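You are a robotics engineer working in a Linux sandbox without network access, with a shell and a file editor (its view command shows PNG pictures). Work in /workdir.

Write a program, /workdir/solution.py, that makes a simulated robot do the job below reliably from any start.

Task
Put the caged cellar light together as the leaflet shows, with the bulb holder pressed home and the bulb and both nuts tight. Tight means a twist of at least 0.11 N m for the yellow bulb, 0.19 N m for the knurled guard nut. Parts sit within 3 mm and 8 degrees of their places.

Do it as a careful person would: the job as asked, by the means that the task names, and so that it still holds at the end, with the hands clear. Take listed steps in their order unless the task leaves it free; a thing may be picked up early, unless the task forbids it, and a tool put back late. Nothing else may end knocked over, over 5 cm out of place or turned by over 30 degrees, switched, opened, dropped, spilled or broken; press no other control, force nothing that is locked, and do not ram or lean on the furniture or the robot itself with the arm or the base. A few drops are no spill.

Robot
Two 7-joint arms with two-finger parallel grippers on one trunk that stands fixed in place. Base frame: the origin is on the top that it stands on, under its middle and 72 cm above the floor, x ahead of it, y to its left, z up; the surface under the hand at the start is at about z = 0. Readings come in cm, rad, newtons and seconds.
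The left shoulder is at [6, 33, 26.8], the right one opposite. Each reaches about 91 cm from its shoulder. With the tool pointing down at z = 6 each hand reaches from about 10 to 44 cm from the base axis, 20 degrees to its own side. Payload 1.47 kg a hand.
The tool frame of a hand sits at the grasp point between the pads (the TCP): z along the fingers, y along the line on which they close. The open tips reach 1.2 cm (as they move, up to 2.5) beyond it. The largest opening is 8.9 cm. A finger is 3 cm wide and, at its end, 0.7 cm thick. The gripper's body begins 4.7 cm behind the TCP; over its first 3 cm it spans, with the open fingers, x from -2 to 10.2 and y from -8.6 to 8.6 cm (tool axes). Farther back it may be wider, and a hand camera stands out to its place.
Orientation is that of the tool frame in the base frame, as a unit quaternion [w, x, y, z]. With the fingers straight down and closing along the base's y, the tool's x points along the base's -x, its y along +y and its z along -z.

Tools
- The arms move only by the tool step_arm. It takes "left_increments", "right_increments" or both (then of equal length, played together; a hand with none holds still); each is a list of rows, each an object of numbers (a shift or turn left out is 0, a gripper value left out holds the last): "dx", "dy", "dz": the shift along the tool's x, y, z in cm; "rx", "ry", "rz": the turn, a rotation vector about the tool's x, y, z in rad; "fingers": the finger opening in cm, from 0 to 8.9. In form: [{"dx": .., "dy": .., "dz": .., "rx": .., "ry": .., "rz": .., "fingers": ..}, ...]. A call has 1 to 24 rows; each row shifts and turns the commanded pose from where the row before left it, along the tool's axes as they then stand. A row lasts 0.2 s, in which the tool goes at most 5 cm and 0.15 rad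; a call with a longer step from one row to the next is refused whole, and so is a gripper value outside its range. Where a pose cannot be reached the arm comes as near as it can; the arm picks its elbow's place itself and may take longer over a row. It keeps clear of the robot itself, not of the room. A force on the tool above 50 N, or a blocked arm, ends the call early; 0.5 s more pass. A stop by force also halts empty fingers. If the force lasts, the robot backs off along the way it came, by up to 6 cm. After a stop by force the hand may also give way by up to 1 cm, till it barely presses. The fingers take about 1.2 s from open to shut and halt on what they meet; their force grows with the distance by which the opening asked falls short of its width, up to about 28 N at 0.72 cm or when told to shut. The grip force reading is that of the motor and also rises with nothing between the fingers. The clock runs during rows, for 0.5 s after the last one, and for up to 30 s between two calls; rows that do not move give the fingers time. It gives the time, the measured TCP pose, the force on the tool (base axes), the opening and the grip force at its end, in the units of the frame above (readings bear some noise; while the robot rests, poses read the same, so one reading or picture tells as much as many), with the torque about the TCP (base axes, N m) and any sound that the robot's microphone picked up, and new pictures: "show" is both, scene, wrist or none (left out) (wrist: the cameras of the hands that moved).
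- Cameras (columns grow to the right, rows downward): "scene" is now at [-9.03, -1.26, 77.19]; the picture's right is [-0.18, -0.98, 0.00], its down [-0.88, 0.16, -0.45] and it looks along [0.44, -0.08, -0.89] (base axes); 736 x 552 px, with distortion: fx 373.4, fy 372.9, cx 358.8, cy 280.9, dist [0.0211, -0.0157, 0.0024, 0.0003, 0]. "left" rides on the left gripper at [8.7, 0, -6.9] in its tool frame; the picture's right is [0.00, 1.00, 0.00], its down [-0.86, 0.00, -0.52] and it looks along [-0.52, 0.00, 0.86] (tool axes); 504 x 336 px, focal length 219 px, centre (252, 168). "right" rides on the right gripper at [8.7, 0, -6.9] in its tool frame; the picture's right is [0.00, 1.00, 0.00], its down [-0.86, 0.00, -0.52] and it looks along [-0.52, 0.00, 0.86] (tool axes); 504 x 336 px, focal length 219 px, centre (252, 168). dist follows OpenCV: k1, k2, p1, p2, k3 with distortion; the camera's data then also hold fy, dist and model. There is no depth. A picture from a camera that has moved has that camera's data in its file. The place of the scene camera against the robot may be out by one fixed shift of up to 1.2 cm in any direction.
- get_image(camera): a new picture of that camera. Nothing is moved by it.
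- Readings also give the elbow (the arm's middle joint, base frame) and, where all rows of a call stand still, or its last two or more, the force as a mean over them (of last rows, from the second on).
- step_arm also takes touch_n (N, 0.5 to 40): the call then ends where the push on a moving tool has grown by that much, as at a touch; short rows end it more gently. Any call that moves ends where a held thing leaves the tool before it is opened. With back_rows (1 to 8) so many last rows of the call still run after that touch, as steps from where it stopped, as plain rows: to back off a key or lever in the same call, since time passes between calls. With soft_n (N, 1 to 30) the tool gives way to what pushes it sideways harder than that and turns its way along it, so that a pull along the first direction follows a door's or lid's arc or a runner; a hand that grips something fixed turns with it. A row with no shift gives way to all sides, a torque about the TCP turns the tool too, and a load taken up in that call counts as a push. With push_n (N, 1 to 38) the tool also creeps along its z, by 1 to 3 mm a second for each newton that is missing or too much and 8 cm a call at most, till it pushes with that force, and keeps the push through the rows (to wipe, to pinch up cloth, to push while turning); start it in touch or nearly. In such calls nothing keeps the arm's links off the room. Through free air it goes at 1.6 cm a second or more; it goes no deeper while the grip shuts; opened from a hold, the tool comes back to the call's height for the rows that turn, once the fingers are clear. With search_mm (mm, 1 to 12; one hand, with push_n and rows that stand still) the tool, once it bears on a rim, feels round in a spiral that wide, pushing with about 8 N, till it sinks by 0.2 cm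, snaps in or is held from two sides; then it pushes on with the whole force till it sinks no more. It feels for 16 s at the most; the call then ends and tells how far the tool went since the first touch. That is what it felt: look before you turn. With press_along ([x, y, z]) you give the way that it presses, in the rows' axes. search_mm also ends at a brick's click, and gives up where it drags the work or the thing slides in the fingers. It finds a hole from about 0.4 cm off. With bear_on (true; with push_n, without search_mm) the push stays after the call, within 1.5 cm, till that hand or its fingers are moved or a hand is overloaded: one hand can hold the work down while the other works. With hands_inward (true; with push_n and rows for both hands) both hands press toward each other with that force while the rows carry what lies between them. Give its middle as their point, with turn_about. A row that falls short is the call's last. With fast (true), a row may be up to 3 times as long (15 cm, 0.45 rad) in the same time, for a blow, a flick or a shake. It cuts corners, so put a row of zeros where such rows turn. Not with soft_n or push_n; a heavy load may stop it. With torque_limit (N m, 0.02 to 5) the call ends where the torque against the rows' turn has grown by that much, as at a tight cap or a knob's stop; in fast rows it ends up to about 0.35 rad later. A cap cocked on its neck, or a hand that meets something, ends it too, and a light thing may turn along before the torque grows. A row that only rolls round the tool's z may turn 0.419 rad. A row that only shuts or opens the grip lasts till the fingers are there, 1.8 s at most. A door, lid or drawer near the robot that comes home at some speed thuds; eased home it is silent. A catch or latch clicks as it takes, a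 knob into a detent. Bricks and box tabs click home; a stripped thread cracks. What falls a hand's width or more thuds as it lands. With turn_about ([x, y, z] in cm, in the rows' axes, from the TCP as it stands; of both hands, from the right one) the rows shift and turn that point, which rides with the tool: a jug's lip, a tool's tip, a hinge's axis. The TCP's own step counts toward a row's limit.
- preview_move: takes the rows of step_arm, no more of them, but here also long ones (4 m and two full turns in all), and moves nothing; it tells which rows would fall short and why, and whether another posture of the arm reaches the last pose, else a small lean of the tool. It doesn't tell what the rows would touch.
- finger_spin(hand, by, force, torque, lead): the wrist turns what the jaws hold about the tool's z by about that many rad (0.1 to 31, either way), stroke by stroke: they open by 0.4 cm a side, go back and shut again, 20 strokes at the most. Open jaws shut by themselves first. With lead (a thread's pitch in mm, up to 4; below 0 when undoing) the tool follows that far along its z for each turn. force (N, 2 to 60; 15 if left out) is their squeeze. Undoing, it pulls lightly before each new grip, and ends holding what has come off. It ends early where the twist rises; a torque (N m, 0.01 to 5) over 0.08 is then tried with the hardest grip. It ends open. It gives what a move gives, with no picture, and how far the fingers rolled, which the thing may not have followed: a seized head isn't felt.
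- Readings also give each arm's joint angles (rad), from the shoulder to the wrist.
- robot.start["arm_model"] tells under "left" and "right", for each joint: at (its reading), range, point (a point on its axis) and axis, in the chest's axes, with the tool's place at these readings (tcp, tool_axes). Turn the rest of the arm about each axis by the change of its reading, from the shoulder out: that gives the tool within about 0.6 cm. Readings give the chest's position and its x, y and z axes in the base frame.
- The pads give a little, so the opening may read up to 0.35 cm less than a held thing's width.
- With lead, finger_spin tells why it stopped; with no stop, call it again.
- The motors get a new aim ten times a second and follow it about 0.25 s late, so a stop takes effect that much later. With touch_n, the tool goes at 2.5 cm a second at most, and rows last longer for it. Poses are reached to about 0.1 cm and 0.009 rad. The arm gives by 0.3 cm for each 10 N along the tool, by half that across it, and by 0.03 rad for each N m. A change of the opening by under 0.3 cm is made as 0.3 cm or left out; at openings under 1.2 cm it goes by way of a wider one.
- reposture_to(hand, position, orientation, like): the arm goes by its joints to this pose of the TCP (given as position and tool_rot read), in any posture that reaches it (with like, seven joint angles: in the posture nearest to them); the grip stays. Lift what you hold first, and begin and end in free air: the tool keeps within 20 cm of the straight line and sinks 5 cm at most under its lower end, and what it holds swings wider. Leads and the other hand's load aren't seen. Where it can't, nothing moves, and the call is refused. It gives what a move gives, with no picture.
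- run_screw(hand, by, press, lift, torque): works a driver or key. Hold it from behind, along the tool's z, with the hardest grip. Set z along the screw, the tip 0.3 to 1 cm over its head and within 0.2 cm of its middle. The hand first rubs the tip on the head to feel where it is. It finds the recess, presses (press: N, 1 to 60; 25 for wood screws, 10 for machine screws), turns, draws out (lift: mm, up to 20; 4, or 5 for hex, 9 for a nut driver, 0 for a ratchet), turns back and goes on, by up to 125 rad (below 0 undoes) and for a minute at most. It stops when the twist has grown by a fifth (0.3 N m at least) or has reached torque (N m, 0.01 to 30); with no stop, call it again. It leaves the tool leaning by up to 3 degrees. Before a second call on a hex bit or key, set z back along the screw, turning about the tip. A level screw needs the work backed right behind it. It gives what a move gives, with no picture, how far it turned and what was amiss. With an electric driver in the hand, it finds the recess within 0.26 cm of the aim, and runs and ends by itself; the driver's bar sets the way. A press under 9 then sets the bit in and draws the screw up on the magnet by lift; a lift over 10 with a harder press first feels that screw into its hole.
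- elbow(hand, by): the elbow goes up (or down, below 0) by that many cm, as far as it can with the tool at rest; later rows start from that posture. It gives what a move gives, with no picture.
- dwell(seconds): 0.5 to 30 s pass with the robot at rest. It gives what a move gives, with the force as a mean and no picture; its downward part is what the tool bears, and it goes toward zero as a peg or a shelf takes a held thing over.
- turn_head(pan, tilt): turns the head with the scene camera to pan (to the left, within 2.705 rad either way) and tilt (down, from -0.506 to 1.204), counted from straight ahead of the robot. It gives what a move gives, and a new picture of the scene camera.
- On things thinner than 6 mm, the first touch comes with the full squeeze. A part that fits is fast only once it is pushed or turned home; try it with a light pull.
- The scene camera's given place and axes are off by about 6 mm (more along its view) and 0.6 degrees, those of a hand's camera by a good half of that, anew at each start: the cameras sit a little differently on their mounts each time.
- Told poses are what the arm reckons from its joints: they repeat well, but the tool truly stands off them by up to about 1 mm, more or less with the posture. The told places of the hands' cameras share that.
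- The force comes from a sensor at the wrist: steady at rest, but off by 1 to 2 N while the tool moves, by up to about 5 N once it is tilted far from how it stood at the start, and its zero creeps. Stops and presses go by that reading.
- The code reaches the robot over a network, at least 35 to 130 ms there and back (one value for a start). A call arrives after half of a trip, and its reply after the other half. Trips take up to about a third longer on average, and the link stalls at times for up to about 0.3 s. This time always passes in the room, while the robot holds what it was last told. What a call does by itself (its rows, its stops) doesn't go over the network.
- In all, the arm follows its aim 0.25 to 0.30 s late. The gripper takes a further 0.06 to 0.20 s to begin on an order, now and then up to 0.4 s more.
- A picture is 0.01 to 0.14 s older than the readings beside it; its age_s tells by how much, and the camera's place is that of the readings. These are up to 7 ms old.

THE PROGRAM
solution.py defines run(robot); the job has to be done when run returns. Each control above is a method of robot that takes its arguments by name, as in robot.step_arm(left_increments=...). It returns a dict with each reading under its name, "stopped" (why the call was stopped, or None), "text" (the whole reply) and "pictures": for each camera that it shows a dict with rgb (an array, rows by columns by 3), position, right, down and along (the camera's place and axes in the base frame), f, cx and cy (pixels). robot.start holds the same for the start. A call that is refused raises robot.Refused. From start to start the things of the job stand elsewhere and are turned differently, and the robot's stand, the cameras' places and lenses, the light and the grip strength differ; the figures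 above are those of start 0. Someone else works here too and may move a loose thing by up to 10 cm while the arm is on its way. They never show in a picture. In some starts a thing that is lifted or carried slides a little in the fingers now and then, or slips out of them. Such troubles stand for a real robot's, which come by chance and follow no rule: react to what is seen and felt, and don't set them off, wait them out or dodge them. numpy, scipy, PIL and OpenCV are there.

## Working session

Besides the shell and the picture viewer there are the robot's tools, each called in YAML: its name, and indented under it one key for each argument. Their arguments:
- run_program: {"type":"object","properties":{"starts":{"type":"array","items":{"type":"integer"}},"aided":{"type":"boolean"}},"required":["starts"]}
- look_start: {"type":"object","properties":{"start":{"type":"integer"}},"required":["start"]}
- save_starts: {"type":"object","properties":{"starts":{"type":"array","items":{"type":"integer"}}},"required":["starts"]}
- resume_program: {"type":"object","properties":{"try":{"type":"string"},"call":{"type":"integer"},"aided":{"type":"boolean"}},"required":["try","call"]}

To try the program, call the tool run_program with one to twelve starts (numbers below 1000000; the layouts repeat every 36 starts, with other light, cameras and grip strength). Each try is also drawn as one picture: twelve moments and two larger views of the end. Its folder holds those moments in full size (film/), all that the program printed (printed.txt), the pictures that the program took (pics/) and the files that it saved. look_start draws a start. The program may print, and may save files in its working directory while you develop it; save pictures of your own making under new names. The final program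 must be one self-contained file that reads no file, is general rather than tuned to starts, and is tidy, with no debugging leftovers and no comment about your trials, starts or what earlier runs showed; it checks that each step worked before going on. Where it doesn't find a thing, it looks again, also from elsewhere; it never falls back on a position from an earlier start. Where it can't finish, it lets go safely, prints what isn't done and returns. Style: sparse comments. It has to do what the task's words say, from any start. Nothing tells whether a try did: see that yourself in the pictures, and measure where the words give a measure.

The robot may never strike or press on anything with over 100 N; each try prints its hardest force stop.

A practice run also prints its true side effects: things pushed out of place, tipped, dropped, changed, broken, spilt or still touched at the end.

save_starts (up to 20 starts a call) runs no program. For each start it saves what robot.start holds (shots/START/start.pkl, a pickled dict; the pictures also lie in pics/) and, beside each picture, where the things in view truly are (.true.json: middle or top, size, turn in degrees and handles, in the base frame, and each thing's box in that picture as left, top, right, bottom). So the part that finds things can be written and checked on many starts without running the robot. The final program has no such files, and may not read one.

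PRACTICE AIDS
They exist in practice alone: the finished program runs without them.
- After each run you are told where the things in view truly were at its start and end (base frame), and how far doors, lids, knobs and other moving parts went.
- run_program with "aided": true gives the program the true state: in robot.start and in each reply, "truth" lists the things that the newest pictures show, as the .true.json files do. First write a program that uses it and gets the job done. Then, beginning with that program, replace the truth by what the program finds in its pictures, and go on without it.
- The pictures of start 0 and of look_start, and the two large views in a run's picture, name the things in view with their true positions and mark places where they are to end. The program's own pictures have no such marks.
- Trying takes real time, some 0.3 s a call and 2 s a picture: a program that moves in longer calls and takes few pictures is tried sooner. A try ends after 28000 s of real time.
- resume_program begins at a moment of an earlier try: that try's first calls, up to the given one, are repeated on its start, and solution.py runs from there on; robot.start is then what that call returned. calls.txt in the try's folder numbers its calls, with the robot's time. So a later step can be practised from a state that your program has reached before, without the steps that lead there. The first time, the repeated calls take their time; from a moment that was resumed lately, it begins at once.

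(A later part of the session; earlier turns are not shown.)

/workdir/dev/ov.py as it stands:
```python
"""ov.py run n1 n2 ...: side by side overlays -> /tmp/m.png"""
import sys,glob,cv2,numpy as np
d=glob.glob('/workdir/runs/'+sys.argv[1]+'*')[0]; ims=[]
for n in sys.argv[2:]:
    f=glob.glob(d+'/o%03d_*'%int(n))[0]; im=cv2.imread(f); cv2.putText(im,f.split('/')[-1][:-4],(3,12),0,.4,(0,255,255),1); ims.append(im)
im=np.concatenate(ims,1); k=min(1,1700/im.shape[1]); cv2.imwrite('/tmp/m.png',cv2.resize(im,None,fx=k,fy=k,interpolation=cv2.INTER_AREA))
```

```bash
cd /workdir; grep -nE "TROUBLE|^LOCATED|^PLAN|^SEAT|^NUDGE|^search|STOP" runs/060_start137/log.txt | cut -c1-220 | sed -n 9,80p
```

```text
38:search bulb holder 2 [ 36.23 -25.89   3.13] tilt 0.8 yaw 0.0 0.54
39:LOCATED bulb holder [ 36.23 -25.93   3.2 ] tilt 0.0 yaw 0.0 like 0.52 o001 cpu 54
40:PLAN bulb holder right cost 0.7 gap 0.0 tilts 0 0 final cpu 54
51:  #40 t99 step_a r 5  [ 36.31 -25.89   9.01] F [ 0.3  0.1 -0.1] Tz 0.000 w 0.0 STOP stopped in row 1 (right hand): the held thing left the tool
52:TROUBLE the bulb holder has left the hand
56:search bulb holder 13 [ 36.14 -25.86   3.15] tilt 0.2 yaw 0.0 0.63
63:search bulb holder 2 [ 36.15 -25.9    3.14] tilt 0.2 yaw 0.0 0.59
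64:LOCATED bulb holder [ 36.14 -25.88   3.2 ] tilt 0.0 yaw 0.0 like 0.56 o002 cpu 66
65:PLAN bulb holder right cost 0.5 gap 0.0 tilts 0 0 final cpu 67
75:  #65 t141 step_a r 5  [ 36.13 -25.82  12.73] F [ 0.   0.5 -0.1] Tz -0.010 w 0.0 STOP stopped in row 5 (right hand): the held thing left the tool
76:TROUBLE the bulb holder has left the hand
80:search bulb holder 13 [ 36.17 -25.77   3.15] tilt 0.5 yaw 0.0 0.62
87:search bulb holder 2 [ 36.18 -25.84   3.09] tilt 0.2 yaw 0.0 0.63
88:LOCATED bulb holder [ 36.18 -25.82   3.2 ] tilt 0.0 yaw 0.0 like 0.54 o003 cpu 79
89:PLAN bulb holder right cost 0.8 gap 0.0 tilts 0 0 final cpu 80
108:  #101 t203 step_a r 5 {'touch_n': 6} [ 31.26 -10.97  10.07] F [-0.3 -0.2 -0.1] Tz 0.000 w 3.57 STOP stopped in row 5 (right hand): touch
111:  #104 t222 step_a r 5 {'touch_n': 6} [ 31.23 -11.12   9.38] F [0.1 1.1 0.3] Tz 0.000 w 3.57 STOP stopped in row 4 (right hand): touch
119:SEAT bulb holder [-0.03 -0.02 -0.05] tilt 0.5 yaw -0.5 like 0.54 2 True base [ 31.04 -11.06   0.01] -0.5 o006
130:search collar 2 [ 45.61 -28.84  -0.06] tilt 1.0 yaw 0.0 0.60
131:LOCATED collar [ 45.57 -28.83  -0.  ] tilt 0.0 yaw 0.0 like 0.57 o007 cpu 85
132:PLAN collar right cost 1.1 gap 0.0 tilts 0 0 final cpu 87
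143:  #137 t274 repost r   [ 45.5  -28.71  11.4 ] F [0.4 0.2 0. ] Tz -0.010 w 1.11 STOP stopped (right hand): the held thing left the tool
144:TROUBLE the collar has left the hand
148:search collar 13 [ 46.02 -28.76  -0.13] tilt 2.3 yaw 0.0 0.58
157:search collar 2 [ 46.02 -28.72  -0.08] tilt 0.8 yaw 0.0 0.62
158:LOCATED collar [ 45.99 -28.7   -0.  ] tilt 0.0 yaw 0.0 like 0.60 o008 cpu 90
159:PLAN collar right cost 1.1 gap 0.0 tilts 0 0 final cpu 91
171:  #166 t320 repost r   [ 41.94 -19.84  14.78] F [-0.2  5.3  2.2] Tz -0.020 w 1.15 STOP stopped (right hand): the held thing left the tool heard: thud
172:TROUBLE the collar has left the hand
176:search collar 13 [ 44.52 -25.53  -0.15] tilt 1.8 yaw -0.0 0.52
183:search collar 2 [ 44.58 -25.5   -0.09] tilt 1.3 yaw -0.0 0.63
184:LOCATED collar [ 44.54 -25.54  -0.  ] tilt 0.0 yaw 0.0 like 0.61 o009 cpu 94
185:PLAN collar right cost 2.5 gap 0.0 tilts 0 0 final cpu 98
205:  #203 t378 step_a r 6 {'touch_n': 6} [ 31.52 -11.97   9.01] F [-0.3  0.2  0.6] Tz -0.010 w 4.68 STOP stopped in row 6 (right hand): touch
210:SEAT collar [-0.06 -0.05  0.  ] tilt 1.6 yaw -0.6 like 0.36 2 True base [ 31.05 -11.09   0.01] -0.6 o012
223:search bulb 2 [52.89 -5.31  1.08] tilt 81.7 yaw -120.2 0.61
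224:LOCATED bulb [52.89 -5.31  1.07] tilt 81.6 yaw -120.0 like 0.61 o013 cpu 106
225:PLAN bulb right cost 4.2 gap 0.0 tilts 31 54 final cpu 109
250:  #251 t453 step_a r 6 {'touch_n': 6} [30.8  -9.74 15.95] F [-0.2  0.8 -0.3] Tz -0.010 w 4.16 STOP stopped in row 6 (right hand): touch
253:  #254 t473 step_a r 3 {'touch_n': 6} [30.73 -9.54 14.94] F [-0.1  0.4  0.3] Tz -0.020 w 4.16 STOP stopped in row 3 (right hand): touch
258:SEAT bulb [-0.05  0.01  0.1 ] tilt 2.6 yaw 0.9 like 0.52 2 True base [ 31.06 -10.99   0.01] 0.9 o017
281:  #282 t544 step_a r 16 {'torque_limit': 0.06} [ 31.01 -10.93  13.49] F [-0.3  0.5  0.2] Tz -0.110 w 4.12 STOP stopped in row 8 (right hand): the torque grew by the amount asked
297:SEAT bulb [ 0.04 -0.09 -0.55] tilt 4.3 yaw -1.7 like 0.55 2 True base [ 31.   -10.75   0.01] -1.7 o018
308:search gasket 2 [26.22 13.83  1.97] tilt 0.4 yaw -0.0 0.62
309:LOCATED gasket [26.23 13.82  2.  ] tilt 0.0 yaw -0.0 like 0.62 o019 cpu 121
360:SEAT gasket [ 0.02 -0.08  0.86] tilt 17.5 yaw -93.6 like 0.44 2 False base [ 31.12 -10.8    0.01] -1.7 o027
362:TROUBLE the gasket is not on its seat
369:SEAT gasket [-0.   -0.08  0.9 ] tilt 17.0 yaw -93.5 like 0.44 2 False base [ 31.11 -10.74   0.01] -1.7 o028
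380:SEAT gasket [-0.11  0.04 -0.1 ] tilt 0.6 yaw -1.4 like 0.48 2 True base [ 31.12 -10.71   0.01] -1.4 o029
386:search globe 2 [ 17.77 -10.05   3.39] tilt 93.5 yaw 12.6 0.47
387:LOCATED globe [ 17.77 -10.05   3.4 ] tilt 93.6 yaw 12.3 like 0.47 o030 cpu 142
388:PLAN globe right cost 5.1 gap 0.0 tilts 40 54 final cpu 151
393:TROUBLE reposture_to was refused: it found no way there; nothing moved
397:TROUBLE reposture_to was refused: it found no way there; nothing moved
411:TROUBLE reposture_to was refused: it found no way there; nothing moved
426:  #430 t791 step_a r 5 {'touch_n': 6} [ 31.38 -11.16  12.08] F [-0.7  0.3  0.1] Tz 0.000 w 5.88 STOP stopped in row 5 (right hand): touch
431:SEAT globe [-0.04 -0.08 -0.14] tilt 1.0 yaw -1.8 like 0.29 2 True base [ 31.15 -10.79   0.01] -1.8 o034
440:search guard 2 [37.32 11.55  1.2 ] tilt 0.2 yaw -14.0 0.37
441:LOCATED guard [37.34 11.58  1.1 ] tilt 0.1 yaw -14.0 like 0.43 o035 cpu 158
442:PLAN guard left cost 1.4 gap 0.0 tilts 0 0 final cpu 159
468:SEAT guard [0.04 0.1  0.02] tilt 0.3 yaw -1.4 like 0.42 2 True base [ 31.23 -10.92   0.01] -1.6 o039
480:search left nut 2 [ 29.05 -40.36   1.02] tilt 3.6 yaw -119.3 0.58
481:LOCATED left nut [ 28.98 -40.54   1.2 ] tilt 0.0 yaw -119.2 like 0.55 o040 cpu 168
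482:PLAN left nut right cost 2.8 gap 0.0 tilts 15 15 final cpu 173
503:  #514 t924 step_a r 6 {'touch_n': 6} [31.59 -3.17  9.19] F [-0.1  0.4  0.6] Tz -0.010 w 2.35 STOP stopped in row 6 (right hand): touch
514:SEAT left nut [-0.13 -0.17 -0.04] tilt 0.1 yaw 0.5 like 0.52 2 True base [ 31.45 -10.96   0.01] 0.5 o043
623:  #634 t1191 step_a r 12 {'torque_limit': 0.1} [31.39 -3.24  8.6 ] F [-0.4  0.4  0.7] Tz -0.060 w 2.31 STOP stopped in row 7 (right hand): the torque grew by the amount asked
642:  #652 t1209 step_a r 12 {'torque_limit': 0.1} [31.08 -3.37  8.55] F [-0.2  0.8  0.4] Tz 0.000 w 2.35 STOP stopped in row 2 (right hand): the torque grew by the amount asked
680:SEAT left nut [-0.03 -0.05 -0.68] tilt 1.1 yaw -1.9 like 0.58 2 True base [ 31.25 -10.78   0.01] -1.9 o044
688:search right nut 2 [ 44.73 -21.54  -0.08] tilt 3.2 yaw -0.0 0.61
689:LOCATED right nut [ 44.72 -21.63  -0.  ] tilt 0.0 yaw -0.0 like 0.59 o045 cpu 195
690:PLAN right nut right cost 3.3 gap 0.0 tilts 15 15 final cpu 204
```

```bash
cd /workdir; cat src/f_search.py; ls runs/060_start131 | grep -E "pkl|globe"; cat dev/undump.py; cat dev/hooks.py
```

```text
from e_arm import *  # build: drop

SURE = 0.3


def lattice(centre, reach, grid):
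    axes = [c + grid * np.arange(-int(r / grid), int(r / grid) + 1) for c, r in zip(centre, np.broadcast_to(reach, 2))]
    return np.stack(np.meshgrid(*axes, indexing='ij'), -1)


def level(xy, z):
    return np.concatenate([xy, np.broadcast_to(z, xy.shape[:-1])[..., None]], -1)


@functools.cache
def board_heights():
    xy = lattice((0, 0), (11, 31), 0.2)
    heights = np.zeros(xy.shape[:2])
    for z in (BOARD_TOP, 1.87, 2.0, 3.2, 4.22, 5.5):
        heights[np.minimum(BOARD.distance(level(xy, z - 0.1)), BASE.distance(level(xy, z - 0.1))) < 0] = z
    return heights


def ground(board, points):
    """The height of the table, the board or what is fixed on it under the points."""
    heights = board_heights()
    i, j = np.moveaxis((local(board.T, points)[..., :2] + (11.1, 31.1)) / 0.2, -1, 0).astype(int)
    return heights[np.clip(i, 0, heights.shape[0] - 1), np.clip(j, 0, heights.shape[1] - 1)]


def peaks(scores, places, count, apart):
    """For each of the best places, its two best pairs of attitude and place."""
    best = scores.max(0)
    for _ in range(count):
        gaps = np.linalg.norm(places[:, :2] - places[best.argmax(), :2], axis=1)
        if np.isinf(best.max()):
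            return
        near = np.flatnonzero(gaps < 1.1)
        yield [(a, near[scores[a, near].argmax()]) for a in np.argsort(-scores[:, near].max(1))[:2]]
        best[gaps < apart] = -np.inf


def standing_guesses(shape, yaws, xy, grid, views, others, count):
    """Likely poses of something large that stands on the table."""
    places = level(xy.reshape(-1, 2), shape.middle[2])
    sights, turns = [np.ones(len(places), bool)] * len(views), [turn(Z, yaw) for yaw in yaws]
    scores = np.array([sweep(shape, R, places, views, sights, grid) for R in turns])
    return [pose(places[j] - turns[a] @ shape.middle, turns[a]) for (a, j), _ in peaks(scores, places, count, 3)]


def resting_guesses(shape, tilts, xy, grid, board, views, others, count):
    """Likely poses, in pairs, of a round part that lies about."""
    places = level(xy.reshape(-1, 2), 0.0)
    places[:, 2] = ground(board, places) + min(shape.middle[2], shape.high[0])
    sights = np.array([view.shows(places, others) for view in views], bool).reshape(-1, len(places))
    keep = sights.any(0) & (np.min([t.distance(places + 0.3 * Z, 1) for t in others], 0) > 0)
    if shape.colour:
        radius, maps = shape.high[0], [view.colour_map(shape.colour) for view in views]
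        spot, around = np.r_[circle(0.5 * radius, 0)[0], circle(0.85 * radius, 0)[0]], circle(1.5 * radius + 0.8, 0)[0]
        votes = sum(sight * (view.answers(m, 0, spot, places) - view.answers(m, 0, around, places))
                    for view, sight, m in zip(views, sights, maps)) * keep / (sights.sum(0) + 0.7)
        near = 0.3 * (shape.high[2] - shape.low[2]) + 0.9
        blobs = [j for (_, j), in peaks(votes[None], places, count, near + 1) if votes[j] >= 0.4 * votes.max()]
        keep &= np.linalg.norm(places[:, None, :2] - places[blobs, :2], axis=2).min(1, initial=np.inf) < near
    places, sights = places[keep], sights[:, keep]
    if not len(places):
        return []
    skin, turns, middles = shape.skin - shape.middle, [], []
    for tilt in tilts:
        steps = int(np.pi * np.sin(np.radians(tilt)) * np.linalg.norm(skin, axis=1).max() / grid) + 1
        for R in (turn(Z, 360 * k / steps) @ turn(Y, tilt) for k in range(steps)):
            low = skin @ R.T
            low = low[np.argsort(low[:, 2])[:60]]
            turns.append(R)
            middles.append(level(places[:, :2], (ground(board, places[:, None] + low) - low[:, 2]).max(1)))
    scores = np.array([sweep(shape, R, middle, views, sights, grid) for R, middle in zip(turns, middles)])
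    return [[pose(middles[a][j] - turns[a] @ shape.middle, turns[a]) for a, j in pair]
            for pair in peaks(scores, places, count, 2.5)]


def overlaps(thing, others):
    points = apply(thing.T, thing.shape.skin)
    return any(t.distance(points, 0).min() < -1.3 or t.shape is thing.shape and norm(t.middle - thing.middle) < 1.6
               for t in others)


def search(part, centre, reach, board, views, others):
    """The likeliest pose of the part within reach of the centre, and how like the part it looks."""
    others = [t for t in others if t is not part]
    grid, wide = 0.25 + 0.075 * part.size, np.max(reach) > 3
    xy, best, score = lattice(centre[:2], reach, grid), None, 0.0
    for tilts in (part.tilts[:1], part.tilts[1:]) if wide else [part.tilts]:
        pairs = resting_guesses(part.core, tilts, xy, grid, board, views, others, 3 if wide else 1)
        for T in itertools.chain(*pairs, [] if part.T is None else [part.T]):
            thing = Thing(part.core, T)
            fit([Unknown([thing], (1, 1, 0.5, 0.3, 0.3, 0.3))], views, others)
            found = 0 if overlaps(thing, others) else likeness(thing, views, others)
            if found > score:
                best, score = thing.T, found
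        if score > 1.35 * SURE:
            break
    return (keyed_pose(part, best, board, views, others) if score and part.key else best), score


def keyed_pose(part, T, board, views, others):
    """Pose T turned about the part's axis to fit its key; upright, and with no key seen, it is square to the board."""
    T = pose(T[:3, 3], swing(Z, T[:3, 2]) @ board.T[:3, :3])
    scores = {a: likeness(Thing(part.key, T @ pose(R=turn(Z, a))), views, [*others, Thing(part.core, T)])
              + 0.12 * (a == 0 and T[2, 2] > 0.95) for a in range(-88, 92, 4)}
    thing = Thing(part.shape, T @ pose(R=turn(Z, max(scores, key=scores.get))))
    fit([Unknown([thing], (0.5, 0.5, 0.3, 0.1, 0.1, 0.05))], views, others)
    return thing.T


def settle(part, board, views, others, reaches=(3, 2, 2)):
    """Fits a part that lies about; one that nearly stands or nearly touches the ground is taken to do so."""
    up = Z * np.sign(part.axis[2])
    slack = 0.5, 0.5, 0.2, 0.08, 0.08, 0.03
    if angle(part.axis, up) < 4 + 8 / part.size:
        R, skin = swing(part.axis, up) @ part.T[:3, :3], part.core.skin
        T = pose(part.middle - R @ part.shape.middle, R)
        skin = apply(T, skin)
        gap = (skin[:, 2] - ground(board, skin)).min()
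        if abs(gap) < 0.4:
            part.T, slack = shifted(T, -gap * Z), (0.5, 0.5, 0.01, 0.002, 0.002, 0.03)
    fit([Unknown([part], slack)], views, others, reaches)


def slide_guesses(part, pinch, views):
    """Likely poses of a part that has slid and turned between the pads; these close along the y of `pinch`."""
    slides = lattice((0, 0), 1.6, 0.25).reshape(-1, 2) @ pinch[:3, [0, 2]].T
    turns = [turn(pinch[:3, 1], a) for a in sorted(range(-63, 64, 7), key=abs)]
    starts = [pose(pinch[:3, 3] + R @ (part.T[:3, 3] - pinch[:3, 3]), R @ part.T[:3, :3]) for R in turns]
    scores = np.array([sweep(part.shape, T[:3, :3], apply(T, part.shape.middle) + slides, views,
                             [np.ones(len(slides), bool)] * len(views), 0.2) for T in starts])
    return [shifted(starts[a], slides[scores[a].argmax()]) for a in {0, *np.argsort(-scores.max(1))[:2]}]
dump_plan_117.pkl
dump_plan_152.pkl
dump_plan_29.pkl
dump_plan_358.pkl
dump_plan_378.pkl
dump_plan_397.pkl
dump_plan_422.pkl
dump_plan_505.pkl
dump_plan_554.pkl
dump_plan_585.pkl
dump_plan_625.pkl
dump_plan_671.pkl
dump_plan_75.pkl
dump_plan_874.pkl
o026_loc_globe.jpg
o027_loc_globe.jpg
o028_loc_globe.jpg
o029_loc_globe.jpg
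o030_sight_globe.jpg
o031_sight_globe.jpg
o032_sight_globe.jpg
o033_sight_globe.jpg
o034_loc_globe.jpg
o035_loc_globe.jpg
o036_loc_globe.jpg
o037_sight_globe.jpg
o038_sight_globe.jpg
o039_sight_globe.jpg
o040_seat_globe.jpg
snap_bulb.pkl
snap_bulb_holder.pkl
snap_collar.pkl
snap_explored.pkl
snap_gasket.pkl
snap_globe.pkl
snap_guard.pkl
snap_left_nut.pkl
snap_right_nut.pkl
import sys,pickle; sys.path.insert(0,'/workdir/src')
from i_job import *
np.set_printoptions(precision=2,suppress=True,linewidth=200)
class R:
    class Refused(Exception): pass
def undump(path):
    d=pickle.load(open(path,'rb')); r=R(); r.start=d['start']; job=Job(r); job.state=d['state']
    for t,T in zip(job.things,d['things']): t.T=T
    for p,v in zip(job.parts,d['parts']): p.T,p.seat,p.seated,p.done=v
    for a,(o,g),(h,grip,c) in zip(job.arms,d['mounts'],d['held']):
        a.mount.offset,a.mount.grey=o,g; a.held=None if h is None else job.parts[h]; a.grip=grip; a.caution=c; a.aimed=a.pose
    job.canopy=Thing(Shape(hull=[LOOSE_ROOM]),job.board.T)
    return job,d
import pickle as _pk, time as _tm, traceback as _tb
np.set_printoptions(precision=2,suppress=True,linewidth=200)
_LOG=open('log.txt','w')
def log(*a): print(*a,file=_LOG,flush=True)
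class Proxy:
    def __init__(s,r,n=0): s._r=r; s.n=n; s.start=r.start; s.Refused=r.Refused; s.last=r.start
    def __getattr__(s,name):
        f=getattr(s._r,name)
        def g(**k):
            s.n+=1
            try: r=f(**k)
            except s._r.Refused as e: log('  #%d %s REFUSED %s'%(s.n,name,e),{a:np.round(b,2).tolist() if a!='hand' else b for a,b in k.items() if 'incr' not in a},'from',s.last.get(k.get('hand','left')+'_joint angles')); raise
            if name=='preview_move': log('PREVIEW',r['text'][:200])
            if name in('get_image','preview_move'): return r
            s.last=r
            h=k.get('hand') or ('left' if 'left_increments' in k else 'right'); rows=k.get(h+'_increments',[])
            o={a:(np.round(b,2).tolist()) for a,b in k.items() if a not in('hand','position','orientation','like') and 'incr' not in a}
            extra=[l for l in r['text'].split('\n') if 'heard' in l or 'reach' in l or 'search' in l or 'sank' in l]
            log('  #%d t%.0f %s %s %s'%(s.n,r['t'],name[:6],h[0],len(rows) or ''),o or '',np.array(r[h+'_position']),'F',np.array(r[h+'_ft_force']).round(1),'Tz %.3f'%r[h+'_wrist_torque'][2],'w',r[h+'_width'],('STOP '+r['stopped'].replace('the force on the tool changed by as much as was asked','touch').split('; the commanded')[0]) if r['stopped'] else '',*extra)
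            return r
        return g
_N=[0]
def draw(tag,things,views,others,focus,rad,size=300):
    ims=[]
    for v in views:
        pts=np.concatenate([v.project(v.outline(t,[*things,*others])[0]) for t in things])
        c=v.project(np.array(focus,float)); h=rad*v.focus/max(local(v.T,focus)[2],3)
        k=size/2/h; A=np.array([[-k,0,size/2+k*c[0]],[0,-k,size/2+k*c[1]]])
        im=cv2.warpAffine(np.ascontiguousarray(v.rgb[...,::-1]),A,(size,size),flags=cv2.INTER_CUBIC); raw=im.copy()
        for p in np.clip(pts@A[:,:2].T+A[:,2],-9,9999): cv2.circle(im,tuple((p*4).astype(int)),3,(0,255,0),-1,cv2.LINE_AA,2)
        ims.append(np.r_[im,raw])
    if ims: _N[0]+=1; cv2.imwrite('o%03d_%s.jpg'%(_N[0],tag.replace(' ','_')),np.concatenate(ims,1),[cv2.IMWRITE_JPEG_QUALITY,90]); return 'o%03d'%_N[0]
def tl(T): return '%s tilt %.1f yaw %.1f'%(T[:3,3],angle(T[:3,2],Z),heading(T[:,0]))
def wrap(cls,name,after=None):
    f=getattr(cls,name)
    def g(self,*a,**k):
        t0=_tm.process_time(); r=f(self,*a,**k)
        if after: after(self,r,*a,**k)
        return r
    setattr(cls,name,g)
_V=[]
wrap(Arm,'picture',lambda s,r:(_V.append(r),_V.__delitem__(slice(0,-3))))
def _loc(s,views,part): log('LOCATED',part.name,tl(part.T),'like %.2f'%likeness(part,views,s.known),draw('loc '+part.name,[part],views,s.known,part.middle,part.size*1.5+.5),'cpu %.0f'%_tm.process_time())
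wrap(Rig,'locate',_loc)
def _sight(s,r,arm,watcher=None):
    base=bool(watcher)
    p=arm.held; vs=_V[-2:] if watcher else _V[-1:]; rel=inverse(s.base.T@p.seat)@p.T
    log('SIGHT',p.name,'rel',tl(rel),'grip',arm.grip[:3,3],'%.1f'%angle(arm.grip[:3,2],-Z),'like',np.array([likeness(p,[v],s.known) for v in vs]),'base',s.base.T[:3,3],'%.1f'%heading(s.base.T[:,0]),np.array([agreement(s.base,[v],s.known) for v in vs]),
        draw('sight '+p.name,[p]+([s.base] if base else []),vs,s.known,p.middle,p.size*1.3+2.5))
wrap(Job,'sight',_sight)
wrap(Rig,'find_parts',lambda s,r,*a,**k:log('FOUND',*['\n    %s %s'%(p.name,None if p.T is None else tl(p.T)) for p in s.loose],'cpu %.0f'%_tm.process_time()))
_search=search
def search(part,centre,reach,*a):
    T,sc=_search(part,centre,reach,*a); log('search',part.name,reach,None if T is None else tl(T),'%.2f'%sc); return T,sc
_plan=plan_carry
def plan_carry(rig,part,aside=False):
    dump(rig,'plan',part=rig.parts.index(part))
    p,final=_plan(rig,part,aside); log('PLAN',part.name,p.arm.side,'cost %.1f gap %.1f'%(p.cost,p.gap),'tilts %.0f %.0f'%(angle(-p.pick[1][:3,2],Z),angle(-p.place[1][:3,2],Z)),'final' if final else 'hold %d rest '%part.holds.index(p.here.hold)+tl(p.there.T),'cpu %.0f'%_tm.process_time()); return p,final
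_acc=Job.accept
_chk=Job.inspect
_FV=[]
def _check(s,part,views=None,sunk=0.0):
    global likeness
    lk,seen=likeness,[]
    def ll(thing,views,*a): r=lk(thing,views,*a); seen.append((r,thing.T,views)); return r
    likeness=ll
    try: r=_chk(s,part,views,sunk)
    finally: likeness=lk
    sc,T,views=max(seen,key=lambda x:x[0]); t=Thing(part.shape,T)
    log('SEAT',part.name,tl(pose(local(s.base.T@part.seat,t.middle)-part.shape.middle,T[:3,:3])),'like %.2f'%sc,len(views),r,'base',s.base.T[:3,3],'%.1f'%heading(s.base.T[:,0]),views and draw('seat '+part.name,[t,s.base],views,[k for k in s.known if k is not part],t.middle,part.size*1.3+2.5))
    return r
Job.inspect=_check
_TR=[]
_stays=Rig.stays
def _st(s,part,views,within):
    r=_stays(s,part,views,within)
    if not r or within==0.5: log('STAYS',part.name,within,r,'%.2f'%likeness(part,views,s.known),'' if r else draw('stays '+part.name,[part],views,s.known,part.middle,part.size*1.5+2))
    return r
Rig.stays=_st
_stroke=Job.stroke
def _sk(s,arm,part,tool,span):
    r=_stroke(s,arm,part,tool,span); part.strokes=getattr(part,'strokes',0)+1
    if r: log('TIGHT',part.name,'%.3f'%r,'after',part.strokes,'strokes of',span)
    return r
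Job.stroke=_sk
_tinit=Trouble.__init__
Trouble.__init__=lambda s,m:(log('TROUBLE',m),_TR.append(m),_tinit(s,m))[2]
def snapshot(job,tag):
    _pk.dump(dict(n=job.robot.n,things=[t.T for t in job.things[:6]],parts=[(p.T,p.seat,p.seated,p.done) for p in job.parts],mounts=[(a.mount.offset,a.mount.grey) for a in job.arms]),open('snap_%s.pkl'%tag.replace(' ','_'),'wb')); log('SNAP',tag,'call',job.robot.n)
def restore(job,path,n=0):
    job.parts[0].snapped='holder' not in path
    d=_pk.load(open(path,'rb')); job.robot.n=n or d['n']
    for t,T in zip(job.things,d['things']): t.T=T
    for p,v in zip(job.parts,d['parts']): p.T,_,p.seated,p.done=v; p.seat=v[1] if p.seated else p.seat
    for a,(o,g) in zip(job.arms,d['mounts']): a.mount.offset,a.mount.grey=o,g
    job.canopy=Thing(Shape(hull=[LOOSE_ROOM]),job.board.T)
_ps=plan_strokes
def plan_strokes(rig,part):
    r=_ps(rig,part); log('STROKES',part.name,r[0].side,r[2],'tilt %.0f'%angle(-r[1][1][:3,2],Z),r[1][1][:3,3],'cpu %.0f'%_tm.process_time()); return r

_route=Arm.route
def _rt(s,goal,high):
    r=_route(s,goal,high); ro=len(high)<2
    if not r and not ro: log('no low way')
    if r is None and ro: log('NO ROUTE',s.side,bool(high),s.joints,goal); dump(s.rig,'route',goal=goal,side=s.side)
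    return r
Arm.route=_rt
DEBUG=0

_H=Handover.__init__
def _hi(s,rig,part):
    _H(s,rig,part); log('HANDOVER taker',s.arm.side,'cost %.1f tilt %.0f gap %.2f bearing %.0f'%(s.cost,angle(s.axis,Z),s.gap,heading(s.away)),'cpu %.0f'%_tm.process_time())
Handover.__init__=_hi
_ins=Job.insert
def _insert(s,arm,gap):
    r=_ins(s,arm,gap)
    if DEBUG: s.sight(arm,arm.other)
    return r
Job.insert=_insert

def dump(job,tag,**k):
    st=lambda r:{a:b for a,b in r.items() if a not in('pictures','truth')}
    _pk.dump(dict(k,start=st(job.robot.start),state=st(job.state),things=[t.T for t in job.things[:6]],parts=[(p.T,p.seat,p.seated,p.done) for p in job.parts],mounts=[(a.mount.offset,a.mount.grey) for a in job.arms],n=job.robot.n,
        held=[(a.held and job.parts.index(a.held),a.grip,a.caution) for a in job.arms]),open('dump_%s_%d.pkl'%(tag,job.robot.n),'wb'))
_complete=Job.complete
def _cp(s,part):
    _complete(s,part); snapshot(s,part.name)
Job.complete=_cp
_explore=Rig.explore
def _ex(s):
    _explore(s); log('BOARD',tl(s.board.T),'base',tl(s.base.T),'leaflet',s.leaflet.T is not None,[a.mount.offset*(1,1,1,57,57,57) for a in s.arms]); snapshot(s,'explored')
Rig.explore=_ex
_run=run
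def run(robot):
    p=Proxy(robot)
    try: _run(p)
    except Exception: log(_tb.format_exc()); print('EXC',_tb.format_exc()[-200:])
    log('END cpu %.0f'%_tm.process_time()); print('calls',p.n,'cpu %.0f'%_tm.process_time(),'troubles',len(_TR))
class Abort(Exception): pass
LIMIT=7
def _guard(cls,name):
    f=getattr(cls,name)
    def g(s,*a,**k):
        if s.failures>=LIMIT: raise Abort('too many failures')
        return f(s,*a,**k)
    setattr(cls,name,g)
_guard(Job,'found_seated'); _guard(Job,'tighten')
import os as _os
log('ENV',_os.cpu_count(),{k:v for k,v in _os.environ.items() if 'THREAD' in k},cv2.getNumThreads())
_pt=plan_tamp
def plan_tamp(rig,part):
    r=_pt(rig,part); log('TAMP',r[0].side,'tilt %.0f'%angle(-r[1][0][:3,2],Z),r[1][-1][:3,3]); return r
_pn=plan_nudge
def plan_nudge(rig,part):
    dump(rig,'nudge',part=rig.parts.index(part)); r=_pn(rig,part); log('NUDGE',part.name,r[0].side,'tilt %.0f'%angle(-r[1][0][:3,2],Z),r[1][2][:3,3],r[1][-1][:3,3]); return r
```

```bash
cd /workdir; python dev/ov.py 060_start131 26 28 35
```

```text
(no output)
```

View /tmp/m.png

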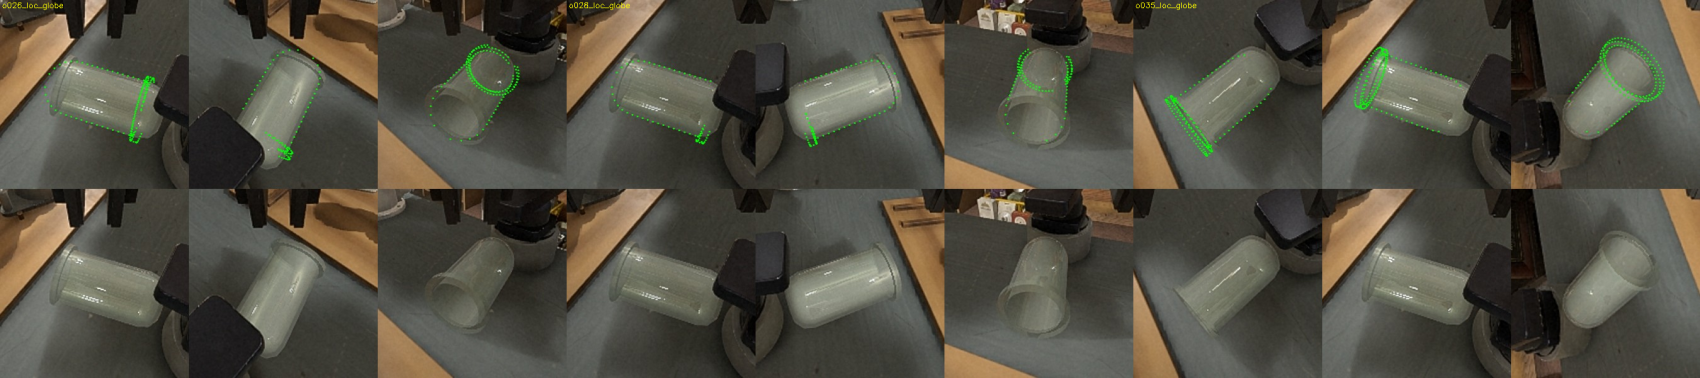

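```bash
cd /workdir; grep -nE "GLOBE|globe" src/*.py | cut -c1-200; grep -hE "^LOCATED globe" runs/0{44,46,47,48,58,59,60}_start*/log.txt | awk '$0 ~ /tilt (8|9|10)[0-9]\./' | cut -c1-100 | head -70; sed -n 1,60p src/g_grasps.py
```

```text
src/a_geometry.py:1:"""Assembles the caged cellar light: holder, collar, bulb, gasket, globe, guard and two nuts.
src/b_models.py:146:GLOBE = Shape([Turned([(0, 0), (3.5, 0), (3.5, 0.6), (3.0, 0.6), *dome(3.0, 8.2)], spacing=0.6)], clear=True,
src/g_grasps.py:335:            Part('globe', [Hold(GLOBE, 6.0, [7.0, 5.0])], (0, 11, 93), (93.7, 0), (0, 0, 4.7), [15.4, 9.0]),
src/i_job.py:310:        """Presses down a gasket that hangs aslant. Where that fails, it is left to the rim of the globe."""
LOCATED globe [18.27 -1.36  3.43] tilt 92.7 yaw 0.2 like 0.41 o022 cpu 77
LOCATED globe [ 13.21 -18.21   3.53] tilt 94.0 yaw -89.9 like 0.48 o023 cpu 93
LOCATED globe [ 17.85 -15.21   3.51] tilt 93.1 yaw 0.1 like 0.41 o022 cpu 84
LOCATED globe [14.15  7.63  3.53] tilt 93.5 yaw 0.1 like 0.42 o022 cpu 77
LOCATED globe [14.11  7.65  3.53] tilt 93.3 yaw 0.5 like 0.42 o023 cpu 90
LOCATED globe [14.04  7.62  3.54] tilt 93.3 yaw 0.8 like 0.42 o024 cpu 104
LOCATED globe [ 17.66 -11.08   3.54] tilt 93.3 yaw -0.5 like 0.42 o023 cpu 92
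LOCATED globe [ 17.64 -11.11   3.59] tilt 93.1 yaw -1.1 like 0.41 o024 cpu 111
LOCATED globe [ 17.63 -11.11   3.57] tilt 93.1 yaw -1.3 like 0.42 o025 cpu 129
LOCATED globe [18.16  0.21  3.58] tilt 97.1 yaw -14.5 like 0.37 o023 cpu 89
LOCATED globe [13.47  9.11  3.6 ] tilt 93.9 yaw -92.1 like 0.48 o024 cpu 107
LOCATED globe [14.11  7.63  3.45] tilt 93.6 yaw -0.1 like 0.41 o022 cpu 76
LOCATED globe [13.51  7.61  3.45] tilt 93.4 yaw -0.5 like 0.47 o023 cpu 90
LOCATED globe [ 7.26 20.63  3.42] tilt 93.4 yaw 90.1 like 0.47 o024 cpu 108
LOCATED globe [17.72  2.13  3.67] tilt 93.2 yaw 12.7 like 0.37 o021 cpu 76
LOCATED globe [12.98  9.5   3.64] tilt 94.0 yaw -90.0 like 0.49 o022 cpu 95
LOCATED globe [18.97 -4.43  3.56] tilt 93.3 yaw -0.2 like 0.45 o022 cpu 87
LOCATED globe [18.47 -1.71  3.48] tilt 92.8 yaw 1.8 like 0.41 o007 cpu 65
LOCATED globe [18.91 -7.03  3.38] tilt 93.6 yaw -12.8 like 0.48 o036 cpu 305
LOCATED globe [  8.82 -22.98   3.48] tilt 93.9 yaw -26.7 like 0.42 o032 cpu 159
LOCATED globe [  8.71 -23.01   3.58] tilt 93.4 yaw -25.0 like 0.41 o034 cpu 172
LOCATED globe [  8.62 -22.96   3.58] tilt 92.8 yaw -22.9 like 0.41 o036 cpu 184
LOCATED globe [13.41  7.99  3.48] tilt 93.4 yaw 0.4 like 0.48 o005 cpu 61
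LOCATED globe [13.38  7.97  3.49] tilt 93.2 yaw 0.1 like 0.44 o006 cpu 71
LOCATED globe [13.39  7.95  3.48] tilt 93.4 yaw 0.2 like 0.44 o007 cpu 86
LOCATED globe [13.37  7.96  3.42] tilt 93.3 yaw 0.3 like 0.45 o033 cpu 184
LOCATED globe [ 7.82 -9.59  3.57] tilt 93.4 yaw 90.1 like 0.46 o034 cpu 196
LOCATED globe [ 18.53 -10.3    3.48] tilt 92.6 yaw 13.5 like 0.39 o007 cpu 61
LOCATED globe [20.94 -9.39  3.58] tilt 93.7 yaw 0.4 like 0.45 o033 cpu 165
LOCATED globe [ 17.83 -11.11   3.47] tilt 93.2 yaw 12.6 like 0.45 o024 cpu 86
LOCATED globe [ 17.76 -10.41   3.57] tilt 93.3 yaw 0.1 like 0.47 o022 cpu 65
LOCATED globe [ 18.24 -14.02   3.4 ] tilt 93.5 yaw -12.3 like 0.47 o022 cpu 78
LOCATED globe [ 18.23 -14.01   3.45] tilt 93.4 yaw -13.0 like 0.45 o024 cpu 89
LOCATED globe [ 18.25 -14.01   3.43] tilt 93.5 yaw -13.0 like 0.47 o026 cpu 101
LOCATED globe [14.    8.04  3.53] tilt 93.3 yaw 0.0 like 0.43 o029 cpu 104
LOCATED globe [  3.18 -14.89   3.59] tilt 93.6 yaw 180.0 like 0.43 o030 cpu 122
LOCATED globe [18.47 -1.41  3.51] tilt 93.0 yaw 0.2 like 0.40 o022 cpu 72
LOCATED globe [ 11.89 -17.79   3.49] tilt 93.9 yaw -90.1 like 0.47 o023 cpu 81
LOCATED globe [17.88  0.27  3.52] tilt 93.4 yaw -4.0 like 0.42 o025 cpu 74
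LOCATED globe [13.3   8.84  3.51] tilt 93.8 yaw -92.0 like 0.50 o026 cpu 83
LOCATED globe [18.45 -1.9   3.53] tilt 93.1 yaw 2.1 like 0.40 o021 cpu 72
LOCATED globe [13.96  9.43  3.47] tilt 93.7 yaw -89.7 like 0.50 o022 cpu 81
LOCATED globe [14.26  7.6   3.58] tilt 94.0 yaw -0.1 like 0.39 o021 cpu 73
LOCATED globe [ 7.82 19.92  3.47] tilt 93.1 yaw 90.0 like 0.43 o022 cpu 84
LOCATED globe [ 17.65 -15.15   3.47] tilt 93.0 yaw 0.1 like 0.40 o022 cpu 88
LOCATED globe [ 17.82 -11.1    3.45] tilt 93.4 yaw 13.0 like 0.43 o024 cpu 100
LOCATED globe [ 8.01 -0.07  3.25] tilt 87.2 yaw 13.8 like 0.34 o026 cpu 131
LOCATED globe [7.36 0.12 3.08] tilt 86.9 yaw 13.5 like 0.35 o027 cpu 144
LOCATED globe [7.14 0.13 2.96] tilt 87.0 yaw 13.5 like 0.34 o028 cpu 156
LOCATED globe [7.16 0.09 3.03] tilt 86.8 yaw 14.0 like 0.35 o029 cpu 168
LOCATED globe [7.62 0.01 3.07] tilt 86.7 yaw 12.0 like 0.36 o034 cpu 204
LOCATED globe [17.68  2.13  4.03] tilt 95.9 yaw -6.8 like 0.36 o035 cpu 238
LOCATED globe [12.9  19.52  3.62] tilt 97.5 yaw 91.5 like 0.42 o036 cpu 255
LOCATED globe [19.   -4.2   3.34] tilt 93.3 yaw -0.1 like 0.47 o024 cpu 105
LOCATED globe [13.69  9.13  3.54] tilt 93.9 yaw -89.8 like 0.45 o025 cpu 118
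LOCATED globe [ 17.77 -10.05   3.4 ] tilt 93.6 yaw 12.3 like 0.47 o030 cpu 142
LOCATED globe [ 18.17 -14.13   3.31] tilt 93.8 yaw -12.7 like 0.43 o023 cpu 97
LOCATED globe [23.38 10.2   4.74] tilt 93.6 yaw 102.5 like 0.46 o024 cpu 126
from f_search import *  # build: drop

LEANS = [0, *(side * lean for lean in (15, 30, 45, 54, 61, 72, 90, 120, 135, 150) for side in (1, -1))]
# Where on the pads a part is taken: how far from the finger tips, and how far off their middle.
PINCHES = [(2.2, 0), (1.5, 0), (1.1, 0), (0.8, 0), (0.55, 0),
           (1.1, 0.5), (1.1, -0.5), (0.8, 0.5), (0.8, -0.5), (0.8, 0.9), (0.8, -0.9), (0.55, 0.9), (0.55, -0.9)]
ROLLS = np.array([pose(R=turn(Z, a)) for a in range(0, 360, 15)])
HOVER = 6.0
THREAD = 0.49
NUDGE = 5.0
ASTRIDE = 5.4


def perches(pivot, step, *ways):
    """Poses, against its seat, in which a part may be caught aslant: by tilt and by the height of its pivot."""
    return [pose(up * Z, turn(Z, bearing) @ turn(Y, tilt)) @ pose(-pivot * Z) for tilt, up in ways
            for bearing in range(0, 360, step)]


class Hold:
    """A way to grip a shape, `width` wide, at one of the `stations` on its axis: from the sides or `endwise`."""

    def __init__(self, shape, width, stations, endwise=False):
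        self.shape, self.width, self.opening, self.stations = shape, width, width + 1.6, stations
        self.R = turn(X, 90 * endwise)

    @functools.cache
    def grasps(self, lean):
        """Tool poses in the shape's frame that lean so against its axis, and how poor a grasp each is."""
        R = self.R @ turn(Y, lean) @ DOWN
        station, depth, aside = np.array([(s, *pinch) for s in self.stations for pinch in PINCHES]).T
        tools = poses(np.outer(station, Z) - np.c_[aside, 0 * aside, finger_tip(self.width) - depth] @ R.T, R)
        poorness = (1.2 * np.maximum(1.2 - depth, 0) + 0.1 * np.abs(depth - 1.6) + 0.7 * np.abs(aside)
                    + 0.4 * (station != self.stations[0]))
        fits = hand_room(tools, self.width + 0.5, [Thing(self.shape, np.eye(4))]) > -0.02
        return tools[fits], poorness[fits]


class GasketHold(Hold):
    """The gasket gives when gripped across. It is picked by its WALL, but passes the bulb only held by its FACES."""
    THICKNESS = 0.5
    WALL = np.array([pose((0, 2.76, finger_tip(1.3)), DOWN @ turn(Z, a)) for a in (0, 180)])
    FACES = np.array([pose((2.75 + finger_tip(0.5), 0, 0.25), np.c_[Y, -Z, -X] @ turn(Z, a)) for a in (0, 180)])

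    def grasps(self, lean):
        return self.WALL, np.zeros(len(self.WALL))


class Part(Thing):
    """A part of the light.

    It is mounted by the first of its `holds`; others serve to get it out of a tight place. It lies about at one
    of the `tilts` and may be put down at one of the `rests`. It goes to its `seat` on the base, is lined up at
    each of the heights in `gates`, and may be `caught` short of it. One that comes in `pieces`, a round core and a
    key, has to be turned the right way too.
    """

    def __init__(self, name, holds, tilts, rests, seat, gates, pieces=None, leeway=0.25, torque=0.0, caught=()):
        super().__init__(holds[0].shape)
        self.name, self.holds, self.hold, self.tilts, self.rests = name, holds, holds[0], tilts, rests
```

```bash
cd /workdir; cat dev/t_key.py; ls runs/060_start131/pics | wc -l; ls runs/060_start131/pics | sed -n 60,130p | tr '\n' ' '; grep -n "get_image" runs/060_start131/calls.txt | sed -n 30,70p | cut -c1-100; cat src/d_vision.py | sed -n 150,249p
```

```text
import sys,json,glob; sys.path.insert(0,'/workdir/dev')
from undump import *
from PIL import Image
def load(job,run,names,width=5.85):
    out=[]
    for n in names:
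        f=glob.glob('/workdir/runs/%s/pics/%03d_*.json'%(run,n))[0]; side=f.split('_')[-1][:-5]
        s=json.load(open(f)); s['rgb']=np.array(Image.open(f[:-4]+'png').convert('RGB'))
        u,_,v=np.linalg.svd(np.array([s['right'],s['down'],s['along']]).T)
        tool=pose(s['position'],u@v)@inverse(CAMERA)
        out.append(View(s,job.arms[side=='right'].mount,tool,width,[]))
    return out
if __name__=='__main__':
  for run,dump,names in (('049_start64',154,(168,176,183)),('049_start64',250,(280,283,287)),('049_start64',116,(128,131,135)),('049_start64',92,(100,103,107))):
    job,d=undump('/workdir/runs/%s/dump_plan_%d.pkl'%(run,dump)); part=job.parts[0]; views=load(job,run,names)
    others=[t for t in job.known if t is not part]
    T=part.T; T0=pose(T[:3,3],swing(Z,T[:3,2])@job.board.T[:3,:3])
    print(run,dump,'chosen',np.degrees(turn_between(T0,T)@T[:3,2]))
    for v in views+[None]:
        print(np.array([likeness(Thing(part.key,T0@pose(R=turn(Z,a))),[v] if v else views,[*others,Thing(part.core,T0)]) for a in range(-88,92,8)]))
    for v in views:
        pts=apply(T,np.array([(0,y,z) for y in (PIN,-PIN) for z in (-.4,-.8)]))
        print(v.shows(pts,[Thing(part.core,T)]).astype(int),(v.sample(v.hues,v.project(pts)[None])[0]-v.mount.grey).T.round(2).tolist())
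406
111_right.png 112_left.json 112_left.png 114_right.json 114_right.png 115_left.json 115_left.png 1162_right.json 1162_right.png 1164_right.json 1164_right.png 1206_right.json 1206_right.png 1208_right.json 1208_right.png 124_right.json 124_right.png 125_left.json 125_left.png 131_right.json 131_right.png 134_right.json 134_right.png 140_right.json 140_right.png 148_left.json 148_left.png 152_left.json 152_left.png 171_right.json 171_right.png 174_right.json 174_right.png 180_right.json 180_right.png 186_right.json 186_right.png 189_right.json 189_right.png 199_right.json 199_right.png 200_left.json 200_left.png 202_right.json 202_right.png 203_left.json 203_left.png 212_right.json 212_right.png 213_left.json 213_left.png 255_right.json 255_right.png 257_right.json 257_right.png 261_left.json 261_left.png 265_left.json 265_left.png 269_left.json 269_left.png 278_right.json 278_right.png 281_right.json 281_right.png 287_right.json 287_right.png 294_right.json 294_right.png 295_left.json 295_left.png 95:95 173.1 s get_image
103:103 184.2 s get_image
104:104 184.2 s get_image
109:109 194.8 s get_image
112:112 198.2 s get_image
117:117 205.3 s get_image
124:124 225.4 s get_image
127:127 229.8 s get_image
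144:144 264.3 s get_image
147:147 268.3 s get_image
152:152 276.2 s get_image
157:157 286.3 s get_image
160:160 290.7 s get_image
169:169 307.5 s get_image
170:170 307.6 s get_image
172:172 309.9 s get_image
173:173 310.0 s get_image
181:181 320.5 s get_image
182:182 320.6 s get_image
220:220 402.0 s get_image
222:222 403.9 s get_image
226:226 414.6 s get_image
229:229 417.4 s get_image
233:233 422.0 s get_image
241:241 438.8 s get_image
244:244 443.2 s get_image
250:250 452.3 s get_image
256:256 463.1 s get_image
257:257 463.1 s get_image
266:266 476.5 s get_image
267:267 476.6 s get_image
269:269 481.2 s get_image
270:270 481.3 s get_image
272:272 483.5 s get_image
273:273 483.6 s get_image
276:276 488.5 s get_image
277:277 488.6 s get_image
279:279 490.3 s get_image
280:280 490.4 s get_image
282:282 492.1 s get_image
283:283 492.2 s get_image
    def __init__(self, things, slack, frame=None):
        self.things, self.slack = things, np.array(slack, float)
        self.frame = pose(things[0].middle) if frame is None else frame
        self.starts, self.step = [inverse(self.frame) @ thing.T for thing in things], np.zeros(6)

    def update(self, change):
        self.step += change
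        for thing, start in zip(self.things, self.starts):
            thing.T = nudged(self.frame, self.step) @ start


def fit(unknowns, views, others=(), reaches=(5, 4, 3, 2, 2), calibrate=False):
    """Moves the things, and on request the camera mounts, until their edges lie on those in the pictures."""
    mounts = list(dict.fromkeys(view.mount for view in views)) if calibrate else []
    targets = [(i, thing) for i, unknown in enumerate(unknowns) for thing in unknown.things]
    others = list(dict.fromkeys([*others, *(thing for _, thing in targets)]))
    first_mount, first_view = 6 * len(unknowns), 6 * (len(unknowns) + len(mounts))
    slack = np.concatenate([*(u.slack for u in unknowns), *[Mount.SLACK] * len(mounts), np.full(3 * len(views), 0.05)])
    outlines = {}
    for step, reach in enumerate(reaches):
        rows, misses, weights = [], [], []
        for (i, thing), (j, view) in itertools.product(targets + [(0, None)] * calibrate, enumerate(views)):
            place = thing.T if thing else view.tool
            if step % 2 == 0:
                points, normals = view.outline(thing, others) if thing else view.pad_outline()
                outlines[thing, view] = local(place, points), normals
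            points, normals = apply(place, outlines[thing, view][0]), outlines[thing, view][1]
            if len(points) < 4:
                continue
            miss, weight = view.nearest_edges(points, normals, reach, thing and thing.shape.clear)
            T = view.T
            q = local(T, points)
            pull = np.c_[normals, -(normals * q[:, :2]).sum(1) / q[:, 2]] * view.focus / q[:, 2:]
            J = np.zeros((len(points), len(slack)))
            if thing:
                frame, shift = unknowns[i].frame, unknowns[i].step[:3]
                own = pull @ T[:3, :3].T @ frame[:3, :3]
                J[:, 6 * i:6 * i + 6] = np.c_[own, np.cross(local(frame, points) - shift, own)]
                J[:, first_view + 3 * j:first_view + 3 * j + 3] = pull
            if calibrate:
                k = first_mount + 6 * mounts.index(view.mount)
                J[:, k:k + 6] = -np.c_[pull, np.cross(q, pull)]
            rows.append(J), misses.append(miss), weights.append(weight)
        if not rows:
            return
        J, miss, weight = map(np.concatenate, (rows, misses, weights))
        now = np.concatenate([*(u.step for u in unknowns), *(m.offset for m in mounts), np.zeros(3 * len(views))])
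        change = np.zeros(len(slack))
        for _ in range(5):
            trust = weight / (1 + ((miss - J @ change) / (0.3 * reach)) ** 2) / (0.5 * reach) ** 2
            change = np.linalg.solve(J.T @ (J * trust[:, None]) + np.diag(slack ** -2),
                                     J.T @ (trust * miss) - now / slack ** 2)
        for i, unknown in enumerate(unknowns):
            unknown.update(change[6 * i:6 * i + 6])
        for k, mount in enumerate(mounts):
            mount.offset = mount.offset + change[first_mount + 6 * k:first_mount + 6 * k + 6]


def agreement(thing, views, others=()):
    """The share of the thing's visible edges that the pictures bear out."""
    found, count = 0.0, 15
    for view in views:
        points, normals = view.outline(thing, others)
        if len(points):
            miss, strength = view.nearest_edges(points, normals, 2, thing.shape.clear)
            found, count = found + (strength * np.exp(-miss ** 2 / 1.5)).sum(), count + len(points)
    return found / count


def contrast(thing, views, others=()):
    """The share of the thing that shows its colour, less that of its surroundings."""
    others, found, count = [t for t in others if t is not thing], 0.0, 0.2
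    for view in views:
        seen = view.shows(apply(thing.T, thing.shape.paint), others).mean() ** 2
        found, count = found + seen * view.colour_answers(thing, np.zeros((1, 3)))[0], count + seen
    return found / count


def likeness(thing, views, others=()):
    edges = agreement(thing, views, others)
    return (edges + 0.7 * contrast(thing, views, others)) / 2 if thing.shape.colour else edges


def sweep(shape, R, places, views, sights, grid):
    """How well the shape matches the pictures in attitude R with its middle at each of the places."""
    total, seen = np.zeros(len(places)), np.full(len(places), 0.7)
    _, tiles = np.unique(np.floor(places[:, :2] / 14) @ (100, 1), return_inverse=True)
    for tile in range(tiles.max() + 1):
        index = np.flatnonzero(tiles == tile)
        middle = places[index].mean(0)
        model = Thing(shape, pose(middle - R @ shape.middle, R))
        for view, sight in zip(views, sights):
            chosen = index[sight[index]]
            if len(chosen):
                spread = int(np.clip(round(0.85 * grid * view.focus / norm(view.eye - middle)), 2, 6))
                total[chosen] += view.edge_answers(model, places[chosen] - middle, spread)
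                if shape.colour:
                    total[chosen] += 0.5 * view.colour_answers(model, places[chosen] - middle)
                seen[chosen] += 1
    return total / seen
```

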